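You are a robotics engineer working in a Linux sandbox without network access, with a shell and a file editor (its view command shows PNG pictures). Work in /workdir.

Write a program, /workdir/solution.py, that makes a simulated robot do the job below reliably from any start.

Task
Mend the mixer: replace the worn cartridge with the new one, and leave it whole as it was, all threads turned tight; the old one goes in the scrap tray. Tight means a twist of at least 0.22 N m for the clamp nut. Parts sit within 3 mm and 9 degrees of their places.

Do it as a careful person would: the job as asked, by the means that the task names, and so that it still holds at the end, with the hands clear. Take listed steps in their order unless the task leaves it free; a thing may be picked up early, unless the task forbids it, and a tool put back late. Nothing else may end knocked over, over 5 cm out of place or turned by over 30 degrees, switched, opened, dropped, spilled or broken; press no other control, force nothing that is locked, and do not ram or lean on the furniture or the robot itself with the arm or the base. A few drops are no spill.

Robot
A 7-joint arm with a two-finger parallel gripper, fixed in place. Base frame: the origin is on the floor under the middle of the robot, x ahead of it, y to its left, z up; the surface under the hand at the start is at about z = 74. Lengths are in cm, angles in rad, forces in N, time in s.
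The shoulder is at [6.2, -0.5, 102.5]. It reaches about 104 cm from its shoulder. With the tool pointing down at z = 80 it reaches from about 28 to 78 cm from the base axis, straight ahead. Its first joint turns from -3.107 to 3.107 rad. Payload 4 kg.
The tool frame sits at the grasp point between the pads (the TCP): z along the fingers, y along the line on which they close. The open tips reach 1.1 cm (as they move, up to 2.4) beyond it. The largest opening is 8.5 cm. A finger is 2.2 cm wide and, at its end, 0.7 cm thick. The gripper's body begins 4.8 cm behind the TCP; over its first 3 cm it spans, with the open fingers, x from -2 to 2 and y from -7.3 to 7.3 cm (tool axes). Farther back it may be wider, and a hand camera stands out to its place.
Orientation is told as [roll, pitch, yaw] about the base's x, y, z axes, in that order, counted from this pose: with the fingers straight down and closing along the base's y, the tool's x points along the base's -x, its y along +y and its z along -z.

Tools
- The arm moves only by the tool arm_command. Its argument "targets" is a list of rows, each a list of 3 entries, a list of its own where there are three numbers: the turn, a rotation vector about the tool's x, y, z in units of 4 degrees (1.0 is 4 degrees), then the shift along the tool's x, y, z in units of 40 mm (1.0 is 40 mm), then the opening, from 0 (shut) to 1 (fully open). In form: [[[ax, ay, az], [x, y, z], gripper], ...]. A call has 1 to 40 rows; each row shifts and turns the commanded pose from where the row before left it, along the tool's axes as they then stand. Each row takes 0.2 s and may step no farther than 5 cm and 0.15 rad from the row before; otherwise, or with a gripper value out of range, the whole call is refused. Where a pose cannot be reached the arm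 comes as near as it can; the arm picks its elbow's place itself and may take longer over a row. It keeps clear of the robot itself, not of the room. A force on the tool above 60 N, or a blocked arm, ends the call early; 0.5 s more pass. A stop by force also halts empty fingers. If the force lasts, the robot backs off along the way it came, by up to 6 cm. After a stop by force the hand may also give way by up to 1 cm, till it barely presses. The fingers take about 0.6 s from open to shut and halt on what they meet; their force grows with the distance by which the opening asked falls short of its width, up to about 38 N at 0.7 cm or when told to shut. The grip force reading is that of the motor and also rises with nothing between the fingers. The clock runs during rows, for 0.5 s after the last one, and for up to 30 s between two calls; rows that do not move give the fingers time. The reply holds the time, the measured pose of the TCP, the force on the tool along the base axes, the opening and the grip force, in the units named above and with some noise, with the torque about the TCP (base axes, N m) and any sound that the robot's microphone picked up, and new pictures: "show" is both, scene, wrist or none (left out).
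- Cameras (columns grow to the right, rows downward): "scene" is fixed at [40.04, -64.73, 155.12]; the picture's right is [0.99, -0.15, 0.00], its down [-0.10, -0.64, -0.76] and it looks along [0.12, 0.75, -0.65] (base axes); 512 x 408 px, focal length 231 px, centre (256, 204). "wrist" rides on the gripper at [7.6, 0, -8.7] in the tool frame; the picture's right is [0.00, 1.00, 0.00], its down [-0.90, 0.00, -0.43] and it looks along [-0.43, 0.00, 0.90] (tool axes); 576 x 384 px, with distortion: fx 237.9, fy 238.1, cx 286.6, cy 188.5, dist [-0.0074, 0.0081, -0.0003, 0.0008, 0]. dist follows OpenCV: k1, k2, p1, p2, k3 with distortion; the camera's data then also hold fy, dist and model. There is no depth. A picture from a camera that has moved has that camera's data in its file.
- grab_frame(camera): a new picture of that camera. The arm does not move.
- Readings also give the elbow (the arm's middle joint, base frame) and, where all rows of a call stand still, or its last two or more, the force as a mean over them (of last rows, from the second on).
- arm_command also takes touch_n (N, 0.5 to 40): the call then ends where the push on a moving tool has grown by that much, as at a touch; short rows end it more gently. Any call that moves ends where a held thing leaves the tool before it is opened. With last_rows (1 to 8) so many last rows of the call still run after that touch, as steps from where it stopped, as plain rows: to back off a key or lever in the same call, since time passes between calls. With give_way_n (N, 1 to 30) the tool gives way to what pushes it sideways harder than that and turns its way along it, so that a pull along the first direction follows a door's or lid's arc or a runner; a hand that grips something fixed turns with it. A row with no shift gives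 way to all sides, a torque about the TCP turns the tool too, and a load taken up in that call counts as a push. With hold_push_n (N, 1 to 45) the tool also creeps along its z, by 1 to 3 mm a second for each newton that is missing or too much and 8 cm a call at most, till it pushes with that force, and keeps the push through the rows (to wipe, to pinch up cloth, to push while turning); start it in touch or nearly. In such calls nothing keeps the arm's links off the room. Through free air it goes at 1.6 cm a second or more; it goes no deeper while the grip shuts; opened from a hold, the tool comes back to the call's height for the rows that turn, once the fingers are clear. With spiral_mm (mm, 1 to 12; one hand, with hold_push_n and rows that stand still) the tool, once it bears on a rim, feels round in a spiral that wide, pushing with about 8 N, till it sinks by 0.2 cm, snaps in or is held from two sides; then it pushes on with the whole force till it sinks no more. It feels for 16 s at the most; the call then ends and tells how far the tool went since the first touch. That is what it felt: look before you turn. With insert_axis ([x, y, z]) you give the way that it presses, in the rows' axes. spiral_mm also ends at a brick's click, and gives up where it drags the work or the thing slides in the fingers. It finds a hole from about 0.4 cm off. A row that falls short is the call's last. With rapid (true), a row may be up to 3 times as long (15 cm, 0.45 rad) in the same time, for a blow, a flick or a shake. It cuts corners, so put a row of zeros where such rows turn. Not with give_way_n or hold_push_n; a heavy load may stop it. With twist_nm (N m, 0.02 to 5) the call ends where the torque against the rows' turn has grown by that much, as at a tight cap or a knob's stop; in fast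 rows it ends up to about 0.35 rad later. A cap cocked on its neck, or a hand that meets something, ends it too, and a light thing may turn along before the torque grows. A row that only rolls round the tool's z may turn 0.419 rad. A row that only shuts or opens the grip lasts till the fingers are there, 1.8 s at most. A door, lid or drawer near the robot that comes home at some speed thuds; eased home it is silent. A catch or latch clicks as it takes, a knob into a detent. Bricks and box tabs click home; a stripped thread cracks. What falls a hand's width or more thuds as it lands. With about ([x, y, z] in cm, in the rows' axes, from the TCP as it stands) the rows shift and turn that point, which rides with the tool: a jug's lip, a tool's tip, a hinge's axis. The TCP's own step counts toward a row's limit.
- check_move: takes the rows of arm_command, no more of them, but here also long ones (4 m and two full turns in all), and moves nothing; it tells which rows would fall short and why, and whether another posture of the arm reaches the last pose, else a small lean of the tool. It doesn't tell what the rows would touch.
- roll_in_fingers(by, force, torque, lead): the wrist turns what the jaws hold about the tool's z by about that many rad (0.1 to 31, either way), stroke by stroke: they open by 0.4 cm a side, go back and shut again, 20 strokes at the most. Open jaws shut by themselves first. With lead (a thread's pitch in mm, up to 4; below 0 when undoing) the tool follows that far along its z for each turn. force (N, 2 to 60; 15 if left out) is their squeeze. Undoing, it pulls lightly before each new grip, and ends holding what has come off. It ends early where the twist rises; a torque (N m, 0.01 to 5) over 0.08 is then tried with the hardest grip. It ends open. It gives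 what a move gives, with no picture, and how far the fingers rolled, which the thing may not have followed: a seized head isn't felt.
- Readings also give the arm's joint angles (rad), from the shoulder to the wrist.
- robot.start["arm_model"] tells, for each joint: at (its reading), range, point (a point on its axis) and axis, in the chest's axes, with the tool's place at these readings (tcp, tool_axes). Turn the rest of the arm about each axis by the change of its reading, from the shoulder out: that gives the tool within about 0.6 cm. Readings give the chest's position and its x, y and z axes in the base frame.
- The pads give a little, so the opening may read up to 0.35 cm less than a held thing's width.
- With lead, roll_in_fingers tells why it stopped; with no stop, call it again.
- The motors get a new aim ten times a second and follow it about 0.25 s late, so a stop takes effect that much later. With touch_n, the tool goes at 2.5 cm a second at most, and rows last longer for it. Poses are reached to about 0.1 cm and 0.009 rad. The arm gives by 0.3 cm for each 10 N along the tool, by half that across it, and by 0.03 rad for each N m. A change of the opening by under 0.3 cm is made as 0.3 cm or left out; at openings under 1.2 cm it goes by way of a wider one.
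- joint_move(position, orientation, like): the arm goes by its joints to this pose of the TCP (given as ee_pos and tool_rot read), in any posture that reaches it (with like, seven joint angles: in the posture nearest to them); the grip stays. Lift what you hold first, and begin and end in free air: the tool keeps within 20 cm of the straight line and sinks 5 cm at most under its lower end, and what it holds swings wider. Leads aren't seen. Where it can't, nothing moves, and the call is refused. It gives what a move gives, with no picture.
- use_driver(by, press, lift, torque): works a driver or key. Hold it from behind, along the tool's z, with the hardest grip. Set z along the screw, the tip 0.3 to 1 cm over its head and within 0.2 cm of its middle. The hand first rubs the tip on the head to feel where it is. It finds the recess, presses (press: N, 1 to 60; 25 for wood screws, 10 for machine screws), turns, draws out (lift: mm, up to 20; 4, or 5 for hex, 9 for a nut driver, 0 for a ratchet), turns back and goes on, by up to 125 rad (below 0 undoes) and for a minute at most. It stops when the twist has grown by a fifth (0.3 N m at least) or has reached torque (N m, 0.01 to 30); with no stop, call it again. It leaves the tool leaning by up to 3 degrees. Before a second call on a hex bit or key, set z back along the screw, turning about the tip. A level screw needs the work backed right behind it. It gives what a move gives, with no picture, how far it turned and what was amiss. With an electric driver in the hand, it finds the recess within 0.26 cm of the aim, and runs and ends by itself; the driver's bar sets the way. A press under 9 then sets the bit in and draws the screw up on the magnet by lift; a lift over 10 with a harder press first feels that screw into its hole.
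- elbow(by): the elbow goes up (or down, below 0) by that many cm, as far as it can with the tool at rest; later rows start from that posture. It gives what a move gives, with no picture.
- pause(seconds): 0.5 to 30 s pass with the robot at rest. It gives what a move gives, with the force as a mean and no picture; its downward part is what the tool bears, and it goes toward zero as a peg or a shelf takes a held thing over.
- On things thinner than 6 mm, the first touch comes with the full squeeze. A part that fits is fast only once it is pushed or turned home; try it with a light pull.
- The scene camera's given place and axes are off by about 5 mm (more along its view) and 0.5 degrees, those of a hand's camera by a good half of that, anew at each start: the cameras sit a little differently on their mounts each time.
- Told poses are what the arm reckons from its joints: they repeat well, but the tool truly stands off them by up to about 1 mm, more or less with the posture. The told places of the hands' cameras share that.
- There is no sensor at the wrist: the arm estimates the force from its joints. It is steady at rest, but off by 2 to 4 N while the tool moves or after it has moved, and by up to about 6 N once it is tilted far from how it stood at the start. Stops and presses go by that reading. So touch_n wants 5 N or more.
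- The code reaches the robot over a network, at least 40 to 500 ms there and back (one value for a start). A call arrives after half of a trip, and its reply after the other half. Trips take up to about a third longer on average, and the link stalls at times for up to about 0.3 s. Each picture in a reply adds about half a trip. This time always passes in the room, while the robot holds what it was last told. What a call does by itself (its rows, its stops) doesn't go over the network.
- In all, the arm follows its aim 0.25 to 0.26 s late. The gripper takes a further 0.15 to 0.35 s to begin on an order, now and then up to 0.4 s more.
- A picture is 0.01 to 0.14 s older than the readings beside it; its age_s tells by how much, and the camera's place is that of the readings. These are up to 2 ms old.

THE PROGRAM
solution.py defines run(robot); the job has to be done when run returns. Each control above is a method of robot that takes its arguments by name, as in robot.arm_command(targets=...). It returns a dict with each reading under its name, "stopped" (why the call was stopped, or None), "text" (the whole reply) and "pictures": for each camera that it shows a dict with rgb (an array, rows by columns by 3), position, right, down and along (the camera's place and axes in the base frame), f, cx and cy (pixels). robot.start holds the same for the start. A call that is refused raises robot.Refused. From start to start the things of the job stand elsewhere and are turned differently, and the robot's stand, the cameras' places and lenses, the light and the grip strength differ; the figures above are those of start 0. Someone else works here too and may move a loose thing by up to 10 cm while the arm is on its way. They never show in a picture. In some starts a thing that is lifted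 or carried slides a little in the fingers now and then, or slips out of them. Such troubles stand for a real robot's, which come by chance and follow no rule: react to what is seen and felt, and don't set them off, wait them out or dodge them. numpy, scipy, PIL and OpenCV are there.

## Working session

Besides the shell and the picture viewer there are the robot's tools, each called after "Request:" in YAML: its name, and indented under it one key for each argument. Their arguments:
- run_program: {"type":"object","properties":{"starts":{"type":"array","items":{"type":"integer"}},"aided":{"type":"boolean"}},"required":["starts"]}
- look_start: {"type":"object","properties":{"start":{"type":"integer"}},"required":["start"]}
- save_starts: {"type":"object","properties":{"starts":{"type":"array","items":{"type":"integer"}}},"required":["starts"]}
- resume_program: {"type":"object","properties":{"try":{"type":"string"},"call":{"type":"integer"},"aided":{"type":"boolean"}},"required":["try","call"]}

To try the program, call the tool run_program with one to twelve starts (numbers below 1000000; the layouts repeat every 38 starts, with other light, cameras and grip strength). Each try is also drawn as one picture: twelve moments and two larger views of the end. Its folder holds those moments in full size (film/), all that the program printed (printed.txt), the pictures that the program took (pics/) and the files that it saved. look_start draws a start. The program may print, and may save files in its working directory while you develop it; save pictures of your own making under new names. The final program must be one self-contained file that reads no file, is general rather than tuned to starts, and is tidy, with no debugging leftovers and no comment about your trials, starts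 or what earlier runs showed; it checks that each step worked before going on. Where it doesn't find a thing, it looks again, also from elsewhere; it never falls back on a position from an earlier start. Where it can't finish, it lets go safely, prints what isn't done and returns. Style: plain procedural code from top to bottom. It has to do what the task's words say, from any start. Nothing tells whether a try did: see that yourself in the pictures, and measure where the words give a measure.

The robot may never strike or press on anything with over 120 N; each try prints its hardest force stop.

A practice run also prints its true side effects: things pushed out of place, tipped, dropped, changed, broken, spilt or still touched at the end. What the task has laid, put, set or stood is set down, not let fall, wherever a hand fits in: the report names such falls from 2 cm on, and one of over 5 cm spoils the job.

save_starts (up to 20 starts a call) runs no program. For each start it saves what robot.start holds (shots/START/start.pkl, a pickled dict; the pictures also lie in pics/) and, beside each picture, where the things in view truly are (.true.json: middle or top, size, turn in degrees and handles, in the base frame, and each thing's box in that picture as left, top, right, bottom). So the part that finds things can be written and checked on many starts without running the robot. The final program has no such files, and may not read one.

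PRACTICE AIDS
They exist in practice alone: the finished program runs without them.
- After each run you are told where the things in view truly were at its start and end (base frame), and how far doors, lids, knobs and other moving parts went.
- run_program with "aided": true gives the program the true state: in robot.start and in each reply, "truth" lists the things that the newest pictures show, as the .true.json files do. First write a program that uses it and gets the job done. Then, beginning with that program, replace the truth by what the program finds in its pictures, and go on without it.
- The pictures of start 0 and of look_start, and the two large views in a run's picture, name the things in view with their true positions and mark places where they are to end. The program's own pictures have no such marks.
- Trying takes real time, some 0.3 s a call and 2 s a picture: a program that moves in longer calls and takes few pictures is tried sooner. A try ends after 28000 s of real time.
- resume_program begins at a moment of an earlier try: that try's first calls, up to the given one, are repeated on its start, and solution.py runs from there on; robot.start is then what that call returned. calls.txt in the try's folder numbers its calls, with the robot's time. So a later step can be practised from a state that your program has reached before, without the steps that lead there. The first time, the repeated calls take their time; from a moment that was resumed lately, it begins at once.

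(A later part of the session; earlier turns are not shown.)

```bash
cd /workdir && sed -n 1,420p solution.py
```

```text
"""Mend the mixer: strip it, scrap the worn cartridge, fit the new one and build it up again.

Lengths are in cm and angles in rad. A pose is a 4 x 4 matrix in the base frame. A part's own frame has
its origin in the middle of its foot, z up its axis and x toward the back of the mixer, away from the spout.
"""
from itertools import product
from operator import attrgetter, itemgetter
from types import SimpleNamespace

import cv2
import numpy as np
from numpy.linalg import inv, norm
from scipy.spatial.transform import Rotation

TABLE = 74.0                            # height of the table top
TRAVEL = 19.5                           # tool height over the table at which it and its load clear the mixer
HIGH = 35.0                             # tool height for an overview
LOW = 7.0                               # tool height for carrying a part across bare table
SHOULDER = np.array([6.2, 0.0, 102.5])
UPPER_ARM, FOREARM, HAND = 42.1, 31.4, 31.0
DRAW_BACK = 4.0                         # how far the hand draws back from what it has put down
HEADROOM = 4.0                          # free height under the spout
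UP = np.array([0.0, 0.0, 1.0])
NUT_PITCH_MM, NUT_TORQUE = 2, 0.35
MAP_HALF, MAP_CELL = 60, 0.5            # the map of the table round the mixer
ON_TABLE = (1e-4, 1e-4, 0.1, 0.5, 0.5, 1e-3)    # how far the turn and place of a thing on the table may be off

GREEN, SLATE, PALE, RED, BRASS, BLUE, HOLE, OTHER, UNSEEN = range(9)
# log(red / green) and log(blue / green) of each colour, once the table's green is scaled to grey
HUES = [(GREEN, 0, 0), (SLATE, 0.07, 0.2), (PALE, 0.15, 0.04), (PALE, 0.28, -0.22),
        (RED, 0.7, 0.05), (BRASS, 0.36, -0.8), (BLUE, -0.15, 0.5)]

state = SimpleNamespace()               # the robot, its last reading and what is known of the scene


# ---------------------------------------------------------------- geometry

def rigid(turn=(0, 0, 0), shift=(0, 0, 0)):
    pose = np.eye(4)
    pose[:3, :3] = Rotation.from_rotvec(turn).as_matrix()
    pose[:3, 3] = shift
    return pose


def apply(pose, points):
    return np.asarray(points) @ pose[:3, :3].T + pose[:3, 3]


def shifted(pose, shift):
    pose = pose.copy()
    pose[:3, 3] += shift
    return pose


def unit(vector):
    return np.asarray(vector) / norm(vector)


def level(angle):
    return np.array([np.cos(angle), np.sin(angle), 0])


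def heading(pose):
    return np.arctan2(pose[1, 0], pose[0, 0])


def bearing(place):
    return np.arctan2(place[1] - SHOULDER[1], place[0] - SHOULDER[0])


def reach_of(place):
    return norm((place - SHOULDER)[:2])


def lean_of(tool):
    return np.arccos(min(-tool[2, 2], 1))


def wrap(angle):
    return (angle + np.pi) % (2 * np.pi) - np.pi


def turns(count):
    return np.arange(count) * 2 * np.pi / count


def drum(*profile, y=0.0):
    """Corners of a round body, from pairs of radius and height."""
    a = turns(48)
    return np.vstack([np.column_stack([r * np.cos(a), y + r * np.sin(a), z + 0 * a]) for r, z in profile])


def slab(*sections, y=0.0):
    """Corners of a body along x, from sections of x, half width, bottom and top."""
    return np.array([(x, y + side * half, z) for x, half, *heights in sections
                     for side in (-1, 1) for z in heights])


def raised(shape, height):
    return [(colour, corners + height * UP) for colour, corners in shape]


def corners_of(shape):
    return np.vstack([corners for _, corners in shape])


def resting(shape, up, place, headings):
    """Poses of a shape that lies at a place with its own direction `up` upward, one for each heading."""
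    pose = rigid(Rotation.align_vectors([UP], [unit(up)])[0].as_rotvec())
    pose[2, 3] = -apply(pose, corners_of(shape))[:, 2].min()
    return [rigid(angle * UP, place) @ pose for angle in headings]


# ---------------------------------------------------------------- the things of the job
# A shape is a list of convex pieces, each with its colour.

def cartridge(colour):
    return [(colour, drum((1.75, 0), (1.75, 3.75))), (PALE, drum((1.15, 3.75), (1.15, 5.3))),
            (PALE, slab((0.48, 0.48, 5.3, 7.75), (-0.48, 0.48, 5.3, 7.75))),
            (PALE, slab((1.7, 0.34, 3.2, 3.75), (2.05, 0.34, 3.2, 3.75)))]


LEVER = [(PALE, drum((1.95, 0), (1.95, 2.5), (1.7, 2.75))),
         (PALE, slab((-1.6, 1.35, 2.15, 2.65), (-7.1, 1.05, 2.95, 3.4), (-7.38, 0.75, 2.95, 3.4))),
         (HOLE, slab((0.52, 0.52, -0.01), (-0.52, 0.52, -0.01)))]
DOME = [(PALE, drum((2.74, 0), (2.74, 2.3), (2.6, 3.1), (1.8, 3.27))), (HOLE, drum((1.28, 3.28)))]
RING = [(RED, drum((1.7, 0), (1.7, 0.95))), (HOLE, drum((1.2, 0.96)))]
NUT = [(BRASS, drum((2.35, 0), (2.35, 1.65))), (HOLE, drum((1.2, 1.66)))]
TRAY_FLOOR, PLATE_TOP = 0.4, 0.8
TRAY = [(RED, slab((5.3, 6.3, 0, TRAY_FLOOR), (-5.3, 6.3, 0, TRAY_FLOOR)))]
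TRAY += [(RED, slab((5.4 * side, 6.4, 0, 3), (5.1 * side, 6.4, 0, 3))) for side in (-1, 1)]
TRAY += [(RED, slab((5.4, 0.15, 0, 3), (-5.4, 0.15, 0, 3), y=y)) for y in (-6.25, 6.25)]
PLATE = [(SLATE, slab((5, 5.04, 0, PLATE_TOP), (-6.04, 5.04, 0, PLATE_TOP)))]
PLATE += [(SLATE, slab((1.14, 1.12, 0, 0.37), (-1.14, 1.12, 0, 0.37), y=y)) for y in (-6.1, 6.1)]
PLATE += [(PALE, drum((0.46, 0.6), y=y)) for y in (-6.24, 6.24)]
SPOUT = slab((-2, 1.8, 4.2, 6.8), (-11.7, 1.5, 4.4, 7.6))
BODY = [(OTHER, drum((3.2, 0.8), (2.8, 9.5), (2.2, 10.7))), (OTHER, SPOUT)]
MIXER = PLATE + BODY + [(OTHER, corners) for _, corners in raised(DOME[:1], 9.5) + raised(LEVER[:2], 12.85)]
OPENED_MIXER = PLATE + BODY + [(BRASS, drum((2.32, 11.3))), (RED, drum((1.7, 11.3), (1.7, 12.3))),
                               (PALE, drum((1.2, 12.31))), raised(cartridge(PALE), 7.0)[2]]


def rest(up, across, centre, depth, width, then=None, spins=1, spares=()):
    """A way in which a part lies, and how it is gripped then; all in the part's frame.

    The fingers close along `across` on `centre`, which is `depth` beyond the TCP and `width` wide. The grip
    fits `spins` ways round the part's axis. `then` is turned upward next, on the way to standing upright.
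    `spares` are rougher grips, which serve only to move the part aside.
    """
    return SimpleNamespace(up=unit(up), across=unit(across), centre=np.array(centre, float), depth=depth,
                           width=width, then=then, spins=spins, spares=spares)


def round_rests(height, depth, width):
    middle = (0, 0, height)
    return [rest(UP, (0, 1, 0), middle, depth, width, spins=12),
            rest((1, 0, 0), (0, 1, 0), middle, depth, width, then=(0.4, 0, 0.92)),
            rest(-UP, (0, 1, 0), middle, depth, width, then=(1, 0, 0), spins=12)]


STANDING_STEM = rest(UP, (0, 1, 0), (0, 0, 6.55), 1.3, 1.24, spins=12)      # by its faces or by its corners
LYING_STEM = rest((1, 0, 0), (0, 1, 0), (0, 0, 6.8), 1.3, 1.24)
HANDLE = rest(UP, (0, 1, 0), (-5, 0, 2.5), 1.7, 2.45)
CARTRIDGE_RESTS = [rest(UP, (0, 1, 0), (0, 0, 6.55), 1.3, 1.0, spins=4, spares=[STANDING_STEM]),
                   rest((1, 0, 0), (0, 1, 0), (0, 0, 1.9), 1.4, 3.5, then=UP, spares=[LYING_STEM])]
LEVER_RESTS = [rest(UP, (0, 1, 0), (0, 0, 1.4), 1.4, 4.0, spares=[HANDLE]),
               rest((0.45, 0, 0.89), (0, 1, 0), (0, 0, 1.7), 1.4, 4.0, then=UP, spares=[HANDLE]),
               rest((-0.08, 0, -1), (1, 0, 0), (0, 0, 0.8), 1.85, 4.0, then=(0, 1, 0), spares=[HANDLE])]
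LEVER_RESTS += [rest((0.13, side, 0), (0.14, 0, 1), (-4.2, 0, 2.8), 1.3, 0.6, then=(-0.12, 0.45 * side, 0.89))
                for side in (-1, 1)]


def loose(shape, rests, seat=0.0, entry=0.0, top=0.0, straddle=0.0, push=8):
    """A loose thing. The first of its rests is the upright one.

    In the mixer its foot is at the height `seat`, and it starts to bear `entry` above that. It is pressed home
    with `push` N on its `top`, by the fingertips held `straddle` apart.
    """
    return SimpleNamespace(shape=shape, rests=rests, seat=seat, entry=entry, top=top, straddle=straddle, push=push)


PARTS = {
    'lever': loose(LEVER, LEVER_RESTS, seat=12.85, top=2.8),
    'trim dome': loose(DOME, round_rests(1.5, 1.1, 5.5), seat=9.5, entry=0.1, top=3.27, straddle=2.8, push=40),
    'limit ring': loose(RING, round_rests(0.55, 2.0, 3.4)[:2], seat=11.3, top=0.95, straddle=2.7),
    'clamp nut': loose(NUT, round_rests(0.85, 1.65, 4.75), seat=9.6, entry=0.6, top=1.65, straddle=3.0),
    'worn cartridge': loose(cartridge(PALE), CARTRIDGE_RESTS, seat=7.0, top=7.75),
    'new cartridge': loose(cartridge(BLUE), CARTRIDGE_RESTS, seat=7.0, entry=2.7, top=7.75, push=30),
    'scrap tray': loose(TRAY, [rest(UP, (0, 1, 0), (0, 0, 0), 0, 0)]),
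}


# ---------------------------------------------------------------- pictures

def prepared(picture, fingers=True):
    """A picture with its camera's pose, a colour class for each pixel and tones for finding edges."""
    rgb = picture['rgb'].astype(np.float32)
    smooth = cv2.GaussianBlur(rgb, (0, 0), 0.7)
    red, green, blue = np.moveaxis(smooth, 2, 0)
    greenish = (green > 1.02 * red) & (green > 1.08 * blue) & (green > 50)
    table = np.median(smooth[greenish], axis=0) if greenish.any() else np.float32([100, 100, 100])
    light = np.log(smooth / table + 0.04)
    redness, blueness = light[..., 0] - light[..., 1], light[..., 2] - light[..., 1]
    nearest = np.argmin([1.7 * (redness - r) ** 2 + (blueness - b) ** 2 for _, r, b in HUES], axis=0)
    colours = np.uint8([hue[0] for hue in HUES])[nearest]
    colours[(colours == SLATE) & (light[..., 1] > 0)] = PALE
    colours[(colours == PALE) & (cv2.dilate(np.uint8(colours == RED), np.ones((5, 5))) > 0)] = GREEN    # blurred edges
    if fingers:
        colours[228:] = UNSEEN          # they fill the lower part of the hand camera's view
    pose = np.eye(4)
    pose[:3] = np.column_stack([picture[key] for key in ('right', 'down', 'along', 'position')])
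    tones = rgb * (130 / table[1]) @ np.float32([[0.35, 1.5, 0], [0.45, -1.5, -1], [0.2, 0, 1]])
    return dict(picture, pose=pose, colours=colours, tones=tones, hidden=np.zeros_like(colours))


def eye_of(view):
    return (view['pose'] @ state.camera)[:3, 3]


def in_front(view, points):
    return apply(inv(view['pose']), points)[:, 2].min() > 1


def project(view, points):
    """Pixels of points in the base frame."""
    seen = apply(inv(view['pose'] @ state.camera), points)
    x, y = np.moveaxis(seen[..., :2] / np.maximum(seen[..., 2:], 0.01), -1, 0)
    k1, k2, p1, p2, k3 = view.get('dist', np.zeros(5))
    r2 = np.minimum(x * x + y * y, 4)
    swell = 1 + r2 * (k1 + r2 * (k2 + r2 * k3))
    x, y = (x * swell + 2 * p1 * x * y + p2 * (r2 + 2 * x * x),
            y * swell + 2 * p2 * x * y + p1 * (r2 + 2 * y * y))
    return np.stack([view['f'] * x + view['cx'], view.get('fy', view['f']) * y + view['cy']], axis=-1)


def sample(image, pixels, outside=0, how=cv2.INTER_NEAREST):
    pixels = np.clip(pixels, -9, 9999).astype(np.float32)
    return cv2.remap(image, pixels, None, how, borderValue=outside)


def table_grid(centre, half, cell):
    steps = np.arange(-round(half / cell), round(half / cell) + 1) * cell
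    x, y = np.meshgrid(centre[0] + steps, centre[1] + steps)
    return np.dstack([x, y, TABLE + 0 * x])


def fill(image, pixels, value):
    """Fills the convex hull of some pixels and gives the hull's corners by their numbers."""
    hull = cv2.convexHull(pixels.astype(np.float32), returnPoints=False)[:, 0]
    cv2.fillConvexPoly(image, np.round(np.clip(pixels[hull], -9999, 9999) * 16).astype(np.int32), value, shift=4)
    return hull


def far_to_near(shape, pose, eye):
    """The pieces in the order of painting. A round hole shows from both ends of the part."""
    eye = apply(inv(pose), eye)
    end_on = abs(unit(eye)[2]) > 0.85
    return sorted(shape, key=lambda piece: 0 if end_on and piece[0] == HOLE and len(piece[1]) > 4
                  else -norm(piece[1].mean(axis=0) - eye))


def match(view, shape, poses, radius, cell=0.2):
    """Slides each pose over the table, up to `radius`, and gives (score, pose) where the colours agree best."""
    eye, corners = eye_of(view), corners_of(shape)

    def shadow(points):
        return (eye + (points - eye) * (eye[2] - TABLE) / (eye[2] - points[:, 2:]))[:, :2]

    shadows = shadow(np.vstack([apply(pose, corners) for pose in poses]))
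    centre = (shadows.min(axis=0) + shadows.max(axis=0)) / 2
    half, reach = round((abs(shadows - centre).max() + 1.5) / cell), round(radius / cell)
    seen = sample(view['colours'], project(view, table_grid(centre, (half + reach) * cell, cell)), UNSEEN)
    best = -1, poses[0]
    for pose in poses:
        pieces = far_to_near(shape, pose, eye)
        label = np.zeros((2 * half + 1, 2 * half + 1), np.uint8)
        for number, (_, points) in enumerate(pieces, 1):
            fill(label, (shadow(apply(pose, points)) - centre) / cell + half, number)
        gap = cv2.distanceTransform(np.uint8(label == 0), cv2.DIST_L2, 3) * cell
        areas = [(GREEN, (gap > 0.2) & (gap < 1.2))]
        areas += [(colour, label == number) for number, (colour, _) in enumerate(pieces, 1) if colour < HOLE]
        stamps = {}
        for colour, area in areas:
            stamps[colour] = stamps.get(colour, 0) + np.float32(area / np.sqrt(max(area.sum(), 1)))
        scores = np.prod([cv2.matchTemplate(np.float32(seen == colour), stamp, cv2.TM_CCORR) / max(stamp.sum(), 1e-6)
                          for colour, stamp in stamps.items()], axis=0)
        _, score, _, spot = cv2.minMaxLoc(cv2.GaussianBlur(scores, (0, 0), 0.7))
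        if score > best[0]:
            nearer = (eye[2] - apply(pose, corners)[:, 2].mean()) / (eye[2] - TABLE)
            best = score, shifted(pose, [*(np.subtract(spot, reach) * cell * nearer), 0])
    return best


def outline(view, shape, pose):
    """Points on the edges that a shape shows in a view (in its own frame), and their normals in the picture."""
    pieces = far_to_near(shape, pose, eye_of(view))
    label = np.zeros(view['colours'].shape, np.uint8)
    found = []
    for number, (_, corners) in enumerate(pieces, 1):
        pixels = project(view, apply(pose, corners))
        hull = fill(label, pixels, number)
        hull = np.append(hull, hull[0])
        length = np.append(0, np.cumsum(norm(np.diff(pixels[hull], axis=0), axis=1)))
        along = np.arange(0, min(length[-1], 1500), 1.5)
        points = np.column_stack([np.interp(along, length, values) for values in corners[hull].T])
        side = np.diff(pixels[hull], axis=0)[np.searchsorted(length, along, 'right') - 1]
        found.append((points, side[:, ::-1] * [1, -1] / norm(side, axis=1, keepdims=True), number + 0 * along))
    points, normals, own = (np.concatenate(values) for values in zip(*found))
    own, pixels = own.astype(int), project(view, apply(pose, points))
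    inside, outside = (sample(label, (pixels + step * normals)[None], 255)[0] for step in (-1.5, 1.5))
    colours = np.full(256, GREEN)
    colours[1:len(pieces) + 1] = [colour for colour, _ in pieces]
    shown = (inside == own) & (outside < own) & (colours[outside] != colours[own]) & (colours[own] != OTHER)
    shown &= sample(view['hidden'], pixels[None])[0] == 0
    return points[shown], normals[shown]


def edge_slopes(view, pixels, normals):
    """How sharply the picture changes across edge points."""
    ahead, behind = (sample(view['tones'], pixels + step * normals[:, None], 0, cv2.INTER_CUBIC) for step in (1, -1))
    return norm(ahead - behind, axis=2)


def nearest_edges(view, pixels, normals, reach, slide):
    """For points of an outline, the nearest edge in the picture and a weight for its clearness.

    With `slide`, the outline as a whole is first slid by up to so many pixels to where it fits best.
    """
    if slide:
        shifts = np.mgrid[-slide:slide + 1, -slide:slide + 1].reshape(2, -1).T
        fits = np.minimum(edge_slopes(view, pixels[:, None] + shifts, normals), 50).sum(axis=0)
        pixels = pixels + shifts[fits.argmax()]
    steps = np.arange(-reach - 0.25, reach + 0.3, 0.25)
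    slopes = edge_slopes(view, pixels[:, None] + normals[:, None] * steps[:, None], normals)
    before, here, after, steps = slopes[:, :-2], slopes[:, 1:-1], slopes[:, 2:], steps[1:-1]
    merit = np.where((here >= before) & (here > after), np.sqrt(here) * np.exp(-0.5 * (steps / reach) ** 2), 0)
    peak = np.arange(len(pixels)), merit.argmax(axis=1)
    bend = np.maximum(2 * here[peak] - before[peak] - after[peak], 1e-3)
    offsets = steps[peak[1]] + np.clip(0.125 * (after[peak] - before[peak]) / bend, -0.2, 0.2)
    return pixels + offsets[:, None] * normals, np.clip((here[peak] - 4) / 20, 0, 1) * (merit[peak] > 0)


def fit(views, shape, pose, spread, slide=0, calibrate=False):
    """Moves a shape till its outline lies on the edges in the views; gives the share that does, and the pose.

    `spread` is how far the pose may be off: turns about and shifts along the base's x, y and z.
    With `calibrate`, the camera's error on its mount is fitted too and kept.
    """
    spread, camera = np.append(spread, [0.004] * 3 + [0.3] * 3 if calibrate else []), state.camera

    def posed(guess):
        change = guess * spread
        if calibrate:
            state.camera = camera @ rigid(change[6:9], change[9:])
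        return rigid(change[:3], pose[:3, 3] + change[3:6]) @ shifted(pose, -pose[:3, 3])

    def misses(guess):
        moved = posed(guess)
        return np.concatenate([((project(view, apply(moved, points)) - edges) * normals).sum(axis=1)
                               for view, points, normals, edges, _ in found])

    guess = np.zeros(len(spread))
    for reach in (3.5, 2.5, 2, 1.5, 1.5):
        moved, found = posed(guess), []
        for view in views:
            points, normals = outline(view, shape, moved)
            if len(points):
                pixels = project(view, apply(moved, points))
                found.append((view, points, normals, *nearest_edges(view, pixels, normals, reach, slide)))
        if not found:
            return 0, pose
        miss, clearness = misses(guess), np.concatenate([entry[-1] for entry in found])
        slopes = np.column_stack([misses(guess + 1e-3 * step) - miss for step in np.eye(len(guess))]) / 1e-3
        step, weights, slide = 0 * guess, clearness / 4, 0
        for _ in range(8):
            step = -np.linalg.solve(slopes.T @ (slopes * weights[:, None]) + np.eye(len(guess)),
                                    slopes.T @ (weights * miss) + guess)
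            weights = clearness / 4 / (1 + ((miss + slopes @ step) / (0.35 * reach)) ** 2) ** 2
        guess = guess + step
    return np.mean(clearness * (abs(misses(guess)) < 1)), posed(guess)


# ---------------------------------------------------------------- the arm

class Setback(Exception):
    """A step has not worked, and may be tried again."""


def hand_at(position, yaw, pitch=0.0, roll=0.0):
    tool = rigid(shift=position)
    tool[:3, :3] = Rotation.from_euler('xyz', [roll, pitch, yaw]).as_matrix() * [-1, 1, -1]
    return tool


def coordinates(tool, twist=0.0):
    """Position, yaw, pitch and roll of a tool pose, the yaw unwound to suit that twist of the last joint."""
    roll, pitch, yaw = Rotation.from_matrix(tool[:3, :3] * [-1, 1, -1]).as_euler('xyz')
    middle = bearing(tool[:3, 3]) + np.pi + twist
    return np.array([*tool[:3, 3], middle + wrap(yaw - middle), pitch, roll])


def measured():
    return hand_at(state.reading['ee_pos'], *state.reading['tool_rot'][::-1])


def turn_of(pose):
    return Rotation.from_matrix(pose[:3, :3]).as_rotvec()


def note(reply, aim=None):
    """Keeps a reply, and the estimate of the commanded pose, from which the next rows will count."""
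    state.reading = dict(reply, ee_pos=reply['ee_pos'] - state.sag * UP)
    if aim is None or reply['stopped'] or norm(state.reading['ee_pos'] - aim[:3, 3]) > 0.2:
        state.aim = measured()
    else:
        error = inv(aim) @ measured()
        state.aim = aim @ rigid(0.35 * turn_of(error), 0.35 * error[:3, 3])
    return reply['stopped']
```

```bash
cd /workdir && ls runs/050_start8001 && cat runs/050_start8001/printed.txt | tail -30
```

```text
calls.txt
film
film.png
pics
printed.txt
solution.py
Setback: the trim dome does not go in.
Setback: the lever has slipped.
Setback: the lever is no longer where it was.
Setback: the lever has slipped.
The mixer is mended.
```

```bash
cd /workdir && sed -n 420,840p solution.py
```

```text
def command(steps, aim, **options):
    """Sends steps of the tool, and gives the reason if they were stopped. Notices a load that slips out."""
    rows = [[list(np.degrees(turn_of(step)) / 4), list(step[:3, 3] / 4), state.opening / 8.5] for step in steps]
    stopped = note(state.robot.arm_command(targets=rows, **options), aim)
    load = state.load
    if load and ('left the tool' in (stopped or '') or state.reading['width'] < 0.7 * load.width):
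        state.load = None
        note(state.robot.pause(seconds=3))
        if state.reading['width'] > 0.2:        # the fingers have caught it again, or shut on the stem above it
            set_down(load.width)
        raise Setback(f'the {load.name} has slipped')
    return stopped


def move(tool, step=3.0, **guard):
    """Goes straight to a pose; with a guard, tells whether that has stopped the tool on the way."""
    for _ in range(6):
        start, end = coordinates(state.aim, state.reading['joint angles'][6]), coordinates(tool)
        if abs(wrap(end[3] - start[3])) < 0.05:
            end[3] = start[3] + wrap(end[3] - start[3])
        count = int(max(norm((end - start)[:3]) / step, norm((end - start)[3:]) / 0.14)) + 1
        poses = [hand_at(point[:3], *point[3:]) for point in np.linspace(start, end, count + 1)[:41]]
        stopped = command([inv(a) @ b for a, b in zip(poses, poses[1:])], poses[-1], **guard)
        if stopped and 'left the tool' not in stopped:
            if guard:
                return True
            raise Setback(f'the arm was stopped: {stopped}')
        if not stopped and count <= 40 and norm((state.aim - tool)[:3, 3]) < 0.5:
            return False
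    raise Setback('the arm does not get to its aim')


def stay(rows, **options):
    return command([np.eye(4)] * rows, state.aim, **options)


def aloft(tool, height=TRAVEL):
    return shifted(tool, max(0, TABLE + height - tool[2, 3]) * UP)


def drawn_back(tool, by=DRAW_BACK):
    return shifted(tool, -by * tool[:3, 2])


def strain(tool):
    """How awkward a pose of the tool is for the arm; infinite if it can't take it, draw back and rise from it."""
    wrists = np.array([tool, drawn_back(tool), aloft(tool)])[:, :3, 3] - HAND * tool[:3, 2] - SHOULDER
    span, out = norm(wrists, axis=1), norm(wrists[:, :2], axis=1)
    if out.min() < 24 or span.max() > UPPER_ARM + FOREARM - 0.5:
        return np.inf
    at_wrist = np.arccos((span ** 2 + FOREARM ** 2 - UPPER_ARM ** 2) / (2 * span * FOREARM))
    slope = np.arcsin(wrists[:, 2] / span) - at_wrist           # of the forearm, with the elbow up
    if np.any(np.arctan2(tool[2, 2], wrists[:, :2] @ tool[:2, 2] / out) > slope + 0.1):
        return np.inf                                           # the wrist would flip over
    x, y, z = (np.column_stack([wrists[:, :2] * (np.cos(slope) / out)[:, None], np.sin(slope)]) @ tool[:3, :3]).T
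    yaw = wrap(heading(tool) - bearing(tool[:3, 3]))
    twist, bend = max(abs(yaw), *abs(yaw + wrap(np.arctan2(y, x) - yaw))), np.arccos(z)
    return twist ** 2 / 4 + lean_of(tool) ** 2 if twist < 2.7 and bend.min() > 0.3 and bend.max() < 1.92 else np.inf


def within_reach(tool):
    """A pose, drawn toward the shoulder as far as the arm needs."""
    while strain(tool) == np.inf and reach_of(tool[:3, 3]) > 55:
        tool = shifted(tool, -0.5 * level(bearing(tool[:3, 3])))
    return tool


def upright(tool, height):
    """A pose at a height over this one, with the hand hanging straight down."""
    return within_reach(hand_at(aloft(tool, height)[:3, 3], coordinates(tool)[3]))


def travel(tool, opening=None, height=TRAVEL):
    """Rises to a height, and goes over a pose at that height. On the way the hand hangs straight down."""
    if state.aim[2, 3] < TABLE + height - 0.3:
        move(aloft(state.aim, height), step=2)
    if opening is not None:
        state.opening = opening
    for end in (state.aim, tool):
        if lean_of(end) > 0.35:
            move(upright(end, height))
    move(aloft(tool, height))


def perch(toward):
    """Takes the empty hand to a lookout high over the table, and the arm into its plain posture, elbow up."""
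    tool = hand_at([*(SHOULDER + 48 * level(toward))[:2], TABLE + HIGH], toward + np.pi, 0.3)
    try:
        note(state.robot.joint_move(position=list(tool[:3, 3]), orientation=[0, 0.3, wrap(toward + np.pi)],
                                    like=[toward, 0.4, 0, 1.3, 0, 1.3, 0]))
    except state.robot.Refused:
        move(tool)


def unwind():
    """Brings the arm back into its plain posture, if its elbow has swung far out or its wrist has flipped over."""
    joints = state.reading['joint angles']
    if abs(joints[2]) > 1.3 or joints[5] < 0:
        move(aloft(state.aim), step=2)
        move(upright(state.aim, HIGH))
        perch(bearing(state.aim[:3, 3]))


def height_over(tool):
    return state.reading['ee_pos'][2] - tool[2, 3]


def lower(tool, beyond=0.0):
    """Feels its way down to a pose, or a little beyond it; gives how far above the pose it has stopped.

    The force is only an estimate, so a touch short of the pose has to be felt twice at the same height.
    """
    if height_over(tool) > 5:
        move(shifted(tool, 4 * UP), step=0.5, touch_n=10)
    touch = np.inf
    while move(shifted(tool, -beyond * UP), step=0.25, touch_n=6) and 0.25 < height_over(tool) < touch - 0.15:
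        touch = height_over(tool)
    return height_over(tool)


def fingertips(opening):
    """How far the fingertips reach beyond the TCP."""
    return np.interp(opening, [0, 4, 5.5, 8.5], [2.4, 2.3, 2.06, 1.1])


def clearing(width):
    """The opening with which the fingers pass over a thing."""
    return width + min(1.1 + width / 2, 2.4)


def grasp(name, tool, pose, width, up):
    """Lowers the hand onto a part, shuts it and checks the width. `up` is the way the part is to be put down."""
    state.failed.append(tool)
    if lower(tool) > 0.5:
        raise Setback(f'the fingers meet something on the way down to the {name}')
    error = (inv(measured()) @ tool)[:3, 3] * [1, 0, 1]         # across the jaws, the part centres itself
    state.opening = 0
    stay(2)
    if not -0.3 < state.reading['width'] - width < 0.17:
        let_go(width)
        raise Setback(f'the fingers have missed the {name}')
    state.load = SimpleNamespace(name=name, held=shifted(inv(tool) @ pose, error), up=up, met=0,
                                 width=min(width, state.reading['width']))
    state.failed.pop()
    state.poses.pop(name, None)
    state.handled.add(name)


def let_go(width):
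    state.load, state.opening = None, clearing(width)
    stay(2)


def set_down(width):
    """Lowers what is in the fingers onto whatever is under it, and lets it go."""
    state.load = None
    lower(shifted(state.aim, (TABLE - state.aim[2, 3]) * UP))
    let_go(width)


# ---------------------------------------------------------------- the map of the table, and plans

def things():
    """Name, shape and pose of all that stands on the table."""
    stack = [(OTHER, corners) for name, high in state.mounted.items()
             for _, corners in raised(PARTS[name].shape, PARTS[name].seat + high)]
    others = [(name, PARTS[name].shape, pose) for name, pose in state.poses.items()]
    return [('mixer', PLATE + BODY + stack, state.mixer)] + others


def seat_of(name):
    return shifted(state.mixer, PARTS[name].seat * UP)


def middle_of(name, pose):
    return apply(pose, corners_of(PARTS[name].shape)).mean(axis=0)


def cells(points):
    return (points[..., :2] - state.mixer[:2, 3] + MAP_HALF) / MAP_CELL


def read_map(grid, points):
    columns, rows = np.clip(np.round(cells(points)).astype(int), 0, len(grid) - 1).T
    return grid[rows, columns]


def distances(mask):
    """How far each cell of a mask is from its edge, in cells."""
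    return cv2.distanceTransform(np.uint8(mask), cv2.DIST_L2, 5)


def height_map(without=None, below=np.inf, margin=1):
    """How high things stand on each cell, leaving out one of them and all that only begins above a height.

    What has never shown as bare table is taken to rise steeply. All is widened by a margin of so many cells.
    """
    solids = [(name, apply(pose, corners)) for name, shape, pose in things() for _, corners in shape]
    known = np.uint8(state.bare)
    for _, points in solids:
        fill(known, cells(points), 1)
    heights = np.clip(2 * (distances(known == 0) * MAP_CELL - 0.7), 0, 27)
    for name, points in sorted(solids, key=lambda solid: solid[1][:, 2].max()):
        if name != without and points[:, 2].min() < TABLE + below:
            fill(heights, cells(points), float(points[:, 2].max() - TABLE))
    return cv2.dilate(heights, np.ones((2 * margin + 1, 2 * margin + 1)))


def tray_margin(points):
    """How far inside the tray's walls a point is, or the outermost of several."""
    if 'scrap tray' not in state.poses:
        return -np.inf
    return np.min([5.1, 6.1] - abs(apply(inv(state.poses['scrap tray']), points)[..., :2]))


def ground_under(place):
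    """The height of the table, the tray's floor or the mixer's plate, whichever is under a place."""
    on_plate = max(abs(apply(inv(state.mixer), place)[:2] + [0.5, 0])) < 5
    return TABLE + PLATE_TOP * on_plate + TRAY_FLOOR * (tray_margin(place) > 0)


def under_spout(name, pose):
    x, y, _ = apply(inv(state.mixer) @ pose, corners_of(PARTS[name].shape)).T
    return y.min() < 1.8 and y.max() > -1.8 and x.min() < -2 and x.max() > -12


def hand_points(width):
    """Points on the hand, in the tool's frame, as it closes on or opens from that width, or stays shut."""
    half = clearing(width) / 2 if width else 0
    sections = [(z, 1.1, width / 2, half + 0.7) for z in (fingertips(width), 1.2, 0.4, -0.4)]
    sections += [(-1.3, 1.1, half, half + 1.5), (-2.1, 1.25, half, half + 2.2), (-3, 1.4, half, half + 3),
                 (-3.9, 1.7, half, half + 3.5), (-4.8, 2, 0, 5.6 + 0.4 * half), (-6.3, 2, 0, 7), (-7.8, 2, 0, 7.3)]
    fingers = [(x, side * y, z) for z, wide, inner, outer in sections for side in (-1, 1)
               for x in (-wide, 0, wide) for y in np.linspace(inner, outer, 4)]
    camera = list(product((5, 7.6, 10.3), (-2.5, 0, 2.5), (-7.6, -11)))
    wrist = drum((4, -7.8), (4.6, -12), (4.6, -17), (4.8, -22), (4.8, -28))[::3]
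    return np.vstack([fingers, camera, wrist])


def clearance(tool, hand, heights):
    points = apply(tool, hand)
    return np.min(points[:, 2] - TABLE - read_map(heights, points), initial=np.inf)


def grips(way, pose, tilts, heights):
    """The poses of the tool that grip a part, each with the part's pose as that grip sees it."""
    centre, tips = apply(pose, way.centre), hand_points(way.width)[:24]
    for spin, flip, tilt in product(turns(way.spins), (0, np.pi), tilts):
        spun = pose @ rigid(spin * UP)
        across = spun[:3, :3] @ way.across
        tool = drawn_back(hand_at(centre, np.arctan2(-across[0], across[1]) + flip, tilt), way.depth)
        tool = shifted(tool, max(0, 0.2 - clearance(tool, tips, heights)) * UP)
        deep_enough = apply(tool, tips)[:, 2].min() < centre[2] - 0.25
        if deep_enough and all(norm(tool - failed) > 0.3 for failed in state.failed):
            yield tool, pose if way.then is None else spun


def carrying_height(tool):
    """How high the load is carried to a pose: low, if it comes from the table and the way is clear."""
    if state.aim[2, 3] > TABLE + LOW - 1:
        return TRAVEL
    load, heights = state.load, height_map(margin=4)
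    points = np.vstack([hand_points(load.width), apply(load.held, corners_of(PARTS[load.name].shape))])
    stations = [aloft(state.aim, LOW), upright(state.aim, LOW), upright(tool, LOW), aloft(tool, LOW)]
    path = np.vstack([np.linspace(coordinates(a), coordinates(b), 30) for a, b in zip(stations, stations[1:])])
    clear = all(clearance(hand_at(point[:3], *point[3:]), points, heights) > 1.5 for point in path)
    return LOW if clear else TRAVEL


def on_table(name, up):
    """Poses in which a part can be put down, each with a cost.

    A good spot is in easy reach, has room round it, and the way to it is short and leads over no other thing.
    The upper parts of the mixer lie farther out, since they come off first and go back last.
    """
    shape, room = PARTS[name].shape, distances(height_map(name) == 0) * MAP_CELL
    start, spots = state.poses.get(name, state.aim)[:3, 3], table_grid(state.mixer[:3, 3], 42, 3).reshape(-1, 3)
    crossing = np.mean([read_map(room, places) < 2.5 for places in np.linspace(start, spots, 30)], axis=0)
    costs = (np.maximum(abs(norm((spots - SHOULDER)[:, :2], axis=1) - 54) - 10, 0) / 5
             - np.minimum(read_map(room, spots), 10) / 3
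             + (crossing + 0.15) * norm((spots - start)[:, :2], axis=1) / 8
             + abs(norm(spots - state.mixer[:3, 3], axis=1) - 8 * len(state.mounted)) / 20)
    goals = []
    for spot in np.argsort(costs)[:40]:
        for turn, pose in enumerate(resting(shape, up, spots[spot], heading(state.mixer) + turns(12))):
            if read_map(room, apply(pose, corners_of(shape))).min() > 2.5:
                goals.append((costs[spot] - costs.min() + 0.4 * (turn > 0), pose))
    return goals


def in_tray(name, up):
    """Poses in which a part can be put into the scrap tray, each with a cost."""
    shape, middle = PARTS[name].shape, state.poses['scrap tray'][:3, 3]
    poses = [pose for spot in table_grid(middle, 4, 1).reshape(-1, 3)
             for pose in resting(shape, up, spot + TRAY_FLOOR * UP, heading(state.mixer) + turns(12))]
    margins = [tray_margin(apply(pose, corners_of(shape))) for pose in poses]
    widest = max(margins)
    return [(widest - margin, pose) for margin, pose in zip(margins, poses) if margin > 1]


def best_goal(goals, held, hand, heights):
    """(cost, pose) of the goal that is easiest to get to with a part held like this; the cost may be infinite."""
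    tools = [pose @ inv(held) for _, pose in goals]
    costs = [cost + strain(tool) for (cost, _), tool in zip(goals, tools)]
    for index in np.argsort(costs):
        if heights is None or all(clearance(drawn_back(tools[index], by), hand, heights) > 0.05
                                  for by in (0, DRAW_BACK / 2, DRAW_BACK)):
            return costs[index], goals[index][1]
    return np.inf, None


def plan(name, way, pose, goals, mounting=False, margin=1):
    """The easiest grip on a part that can take it to one of the goals, or None."""
    if under_spout(name, pose):
        return None
    tilts = [0] if mounting else np.radians([0, 12, -12, 24, -24, 35, -35, 45, -45, 55, -55])
    hand, heights = hand_points(way.width), height_map(name, margin=margin)
    least, best = np.inf, None
    for tool, seen in sorted(grips(way, pose, tilts, heights), key=lambda grip: strain(grip[0])):
        if strain(tool) < least and clearance(tool, hand, heights) > 0.05:
            cost, goal = best_goal(goals, inv(tool) @ seen, hand, None if mounting else heights)
            if strain(tool) + cost < least:
                least, best = strain(tool) + cost, SimpleNamespace(tool=tool, width=way.width, pose=seen, goal=goal)
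    return best


def plan_onward(name, way, pose):
    """The plan that takes a part to where it belongs, or turns it toward upright first; or None."""
    if name == 'worn cartridge':
        return plan(name, way, pose, in_tray(name, way.up))
    if way.then is not None:
        return plan(name, way, pose, on_table(name, way.then))
    return plan(name, way, pose, [(0, seat_of(name))], mounting=True)


def plan_shift(name, way, pose):
    """The plan that takes a part, as it lies, to a place and heading from which it can go onward; or None."""
    for margin, grip in product((1, 0), (way, *way.spares)):
        goals = on_table(name, way.up)
        while choice := plan(name, grip, pose, goals, margin=margin):
            if plan_onward(name, way, choice.goal):
                return choice
            goals = [(cost, goal) for cost, goal in goals if norm((goal - choice.goal) / [1, 1, 1, 15]) > 0.6]
    return None


def draws(name, way, pose):
    """Paths on which the leaning hand slides in to a part under the spout, to draw it out."""
    tilts = np.radians([24, -24, 35, -35, 45, -45, 55, -55])
    tools = [tool for tool, _ in grips(way, pose, tilts, height_map(name, HEADROOM))]
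    for length, tool in product((4, 6, 8), sorted(tools, key=strain)):
        out = -unit(tool[:3, 2] * [1, 1, 0])
        if under_spout(name, pose) and not under_spout(name, shifted(pose, 0.8 * length * out)):
            yield [shifted(tool, along * out) for along in range(length, -1, -1)]


def pushes(name, pose):
    """Paths on which the shut fingers push a part toward more room or easier reach, the best first."""
    points = apply(pose, corners_of(PARTS[name].shape))
    middle, free = points.mean(axis=0), TABLE + height_map(name) < points[:, 2].min() + 0.3
    room = (distances(free) - 5 * distances(~free)) * MAP_CELL

    def ease(shift):
        return read_map(room, points + shift).mean() - max(reach_of(middle + shift), 64) / 2

    shifts = [length * level(angle) for length in (2, 5) for angle in turns(12)]
    shifts = sorted((shift for shift in shifts if ease(shift) > ease(0)), key=ease, reverse=True)
    for shift, over, tilt, yaw in product(shifts, (0.5, PLATE_TOP + 0.5), (0, 0.35, -0.35, 0.8, -0.8), turns(12)):
        x, y, _ = middle - max((middle - points) @ unit(shift)) * unit(shift)
        tool = drawn_back(hand_at([x, y, TABLE + over + abs(tilt) / 2], yaw, tilt), fingertips(0))
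        yield [shifted(tool, step) for step in np.linspace(-2 * unit(shift), shift, 6)]


def first_clear(name, paths, width):
    """The first path on which the hand can come down beside a part and slide along, even under the spout; or None."""
    hand, everything, heights, floors = hand_points(width), height_map(), height_map(name), height_map(name, HEADROOM)
    for path in paths:
        low = apply(path[0], hand)[:, 2] < TABLE + HEADROOM
        if clearance(path[0], hand, everything) > 0.05 and all(
                strain(tool) < np.inf and clearance(tool, hand[low], floors) > 0.05
                and clearance(tool, hand[~low], heights) > 0.05 for tool in path):
            return path
    return None


# ---------------------------------------------------------------- looking for things

def snap():
    return prepared(state.robot.grab_frame(camera='wrist')['pictures']['wrist'])


def map_colours(view):
    return sample(view['colours'], project(view, table_grid(state.mixer[:3, 3], MAP_HALF, MAP_CELL)), UNSEEN)


def note_bare(view):
    state.bare |= cv2.morphologyEx(np.uint8(map_colours(view) == GREEN), cv2.MORPH_OPEN, np.ones((3, 3))) > 0


def look(name):
    """A view in which all known things but this one, and all that is much larger than a part, count as table."""
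    view = snap()
    note_bare(view)
    colours, known = view['colours'], things()
    spout = apply(state.mixer, SPOUT)
    if in_front(view, spout):
        fill(view['hidden'], project(view, spout), 1)
    if state.load:
        known.append((None, PARTS[state.load.name].shape, measured() @ state.load.held))
    for colour, points in [(colour, apply(pose, corners)) for other, shape, pose in known if other != name
                           for colour, corners in shape]:
        if in_front(view, points):
            area = np.zeros_like(colours)
            fill(area, project(view, points), 1)
            area = cv2.dilate(area, np.ones((5, 5))) > 0
            colours[area & (colours == colour if colour in (SLATE, RED) else colours != UNSEEN)] = GREEN
    radius = 4.5 * view['f'] / (eye_of(view)[2] - TABLE)
    bulk = distances(distances(~np.isin(colours, (GREEN, RED))) < radius) < radius + 3
    colours[bulk & (colours != GREEN)] = UNSEEN
    return view
```

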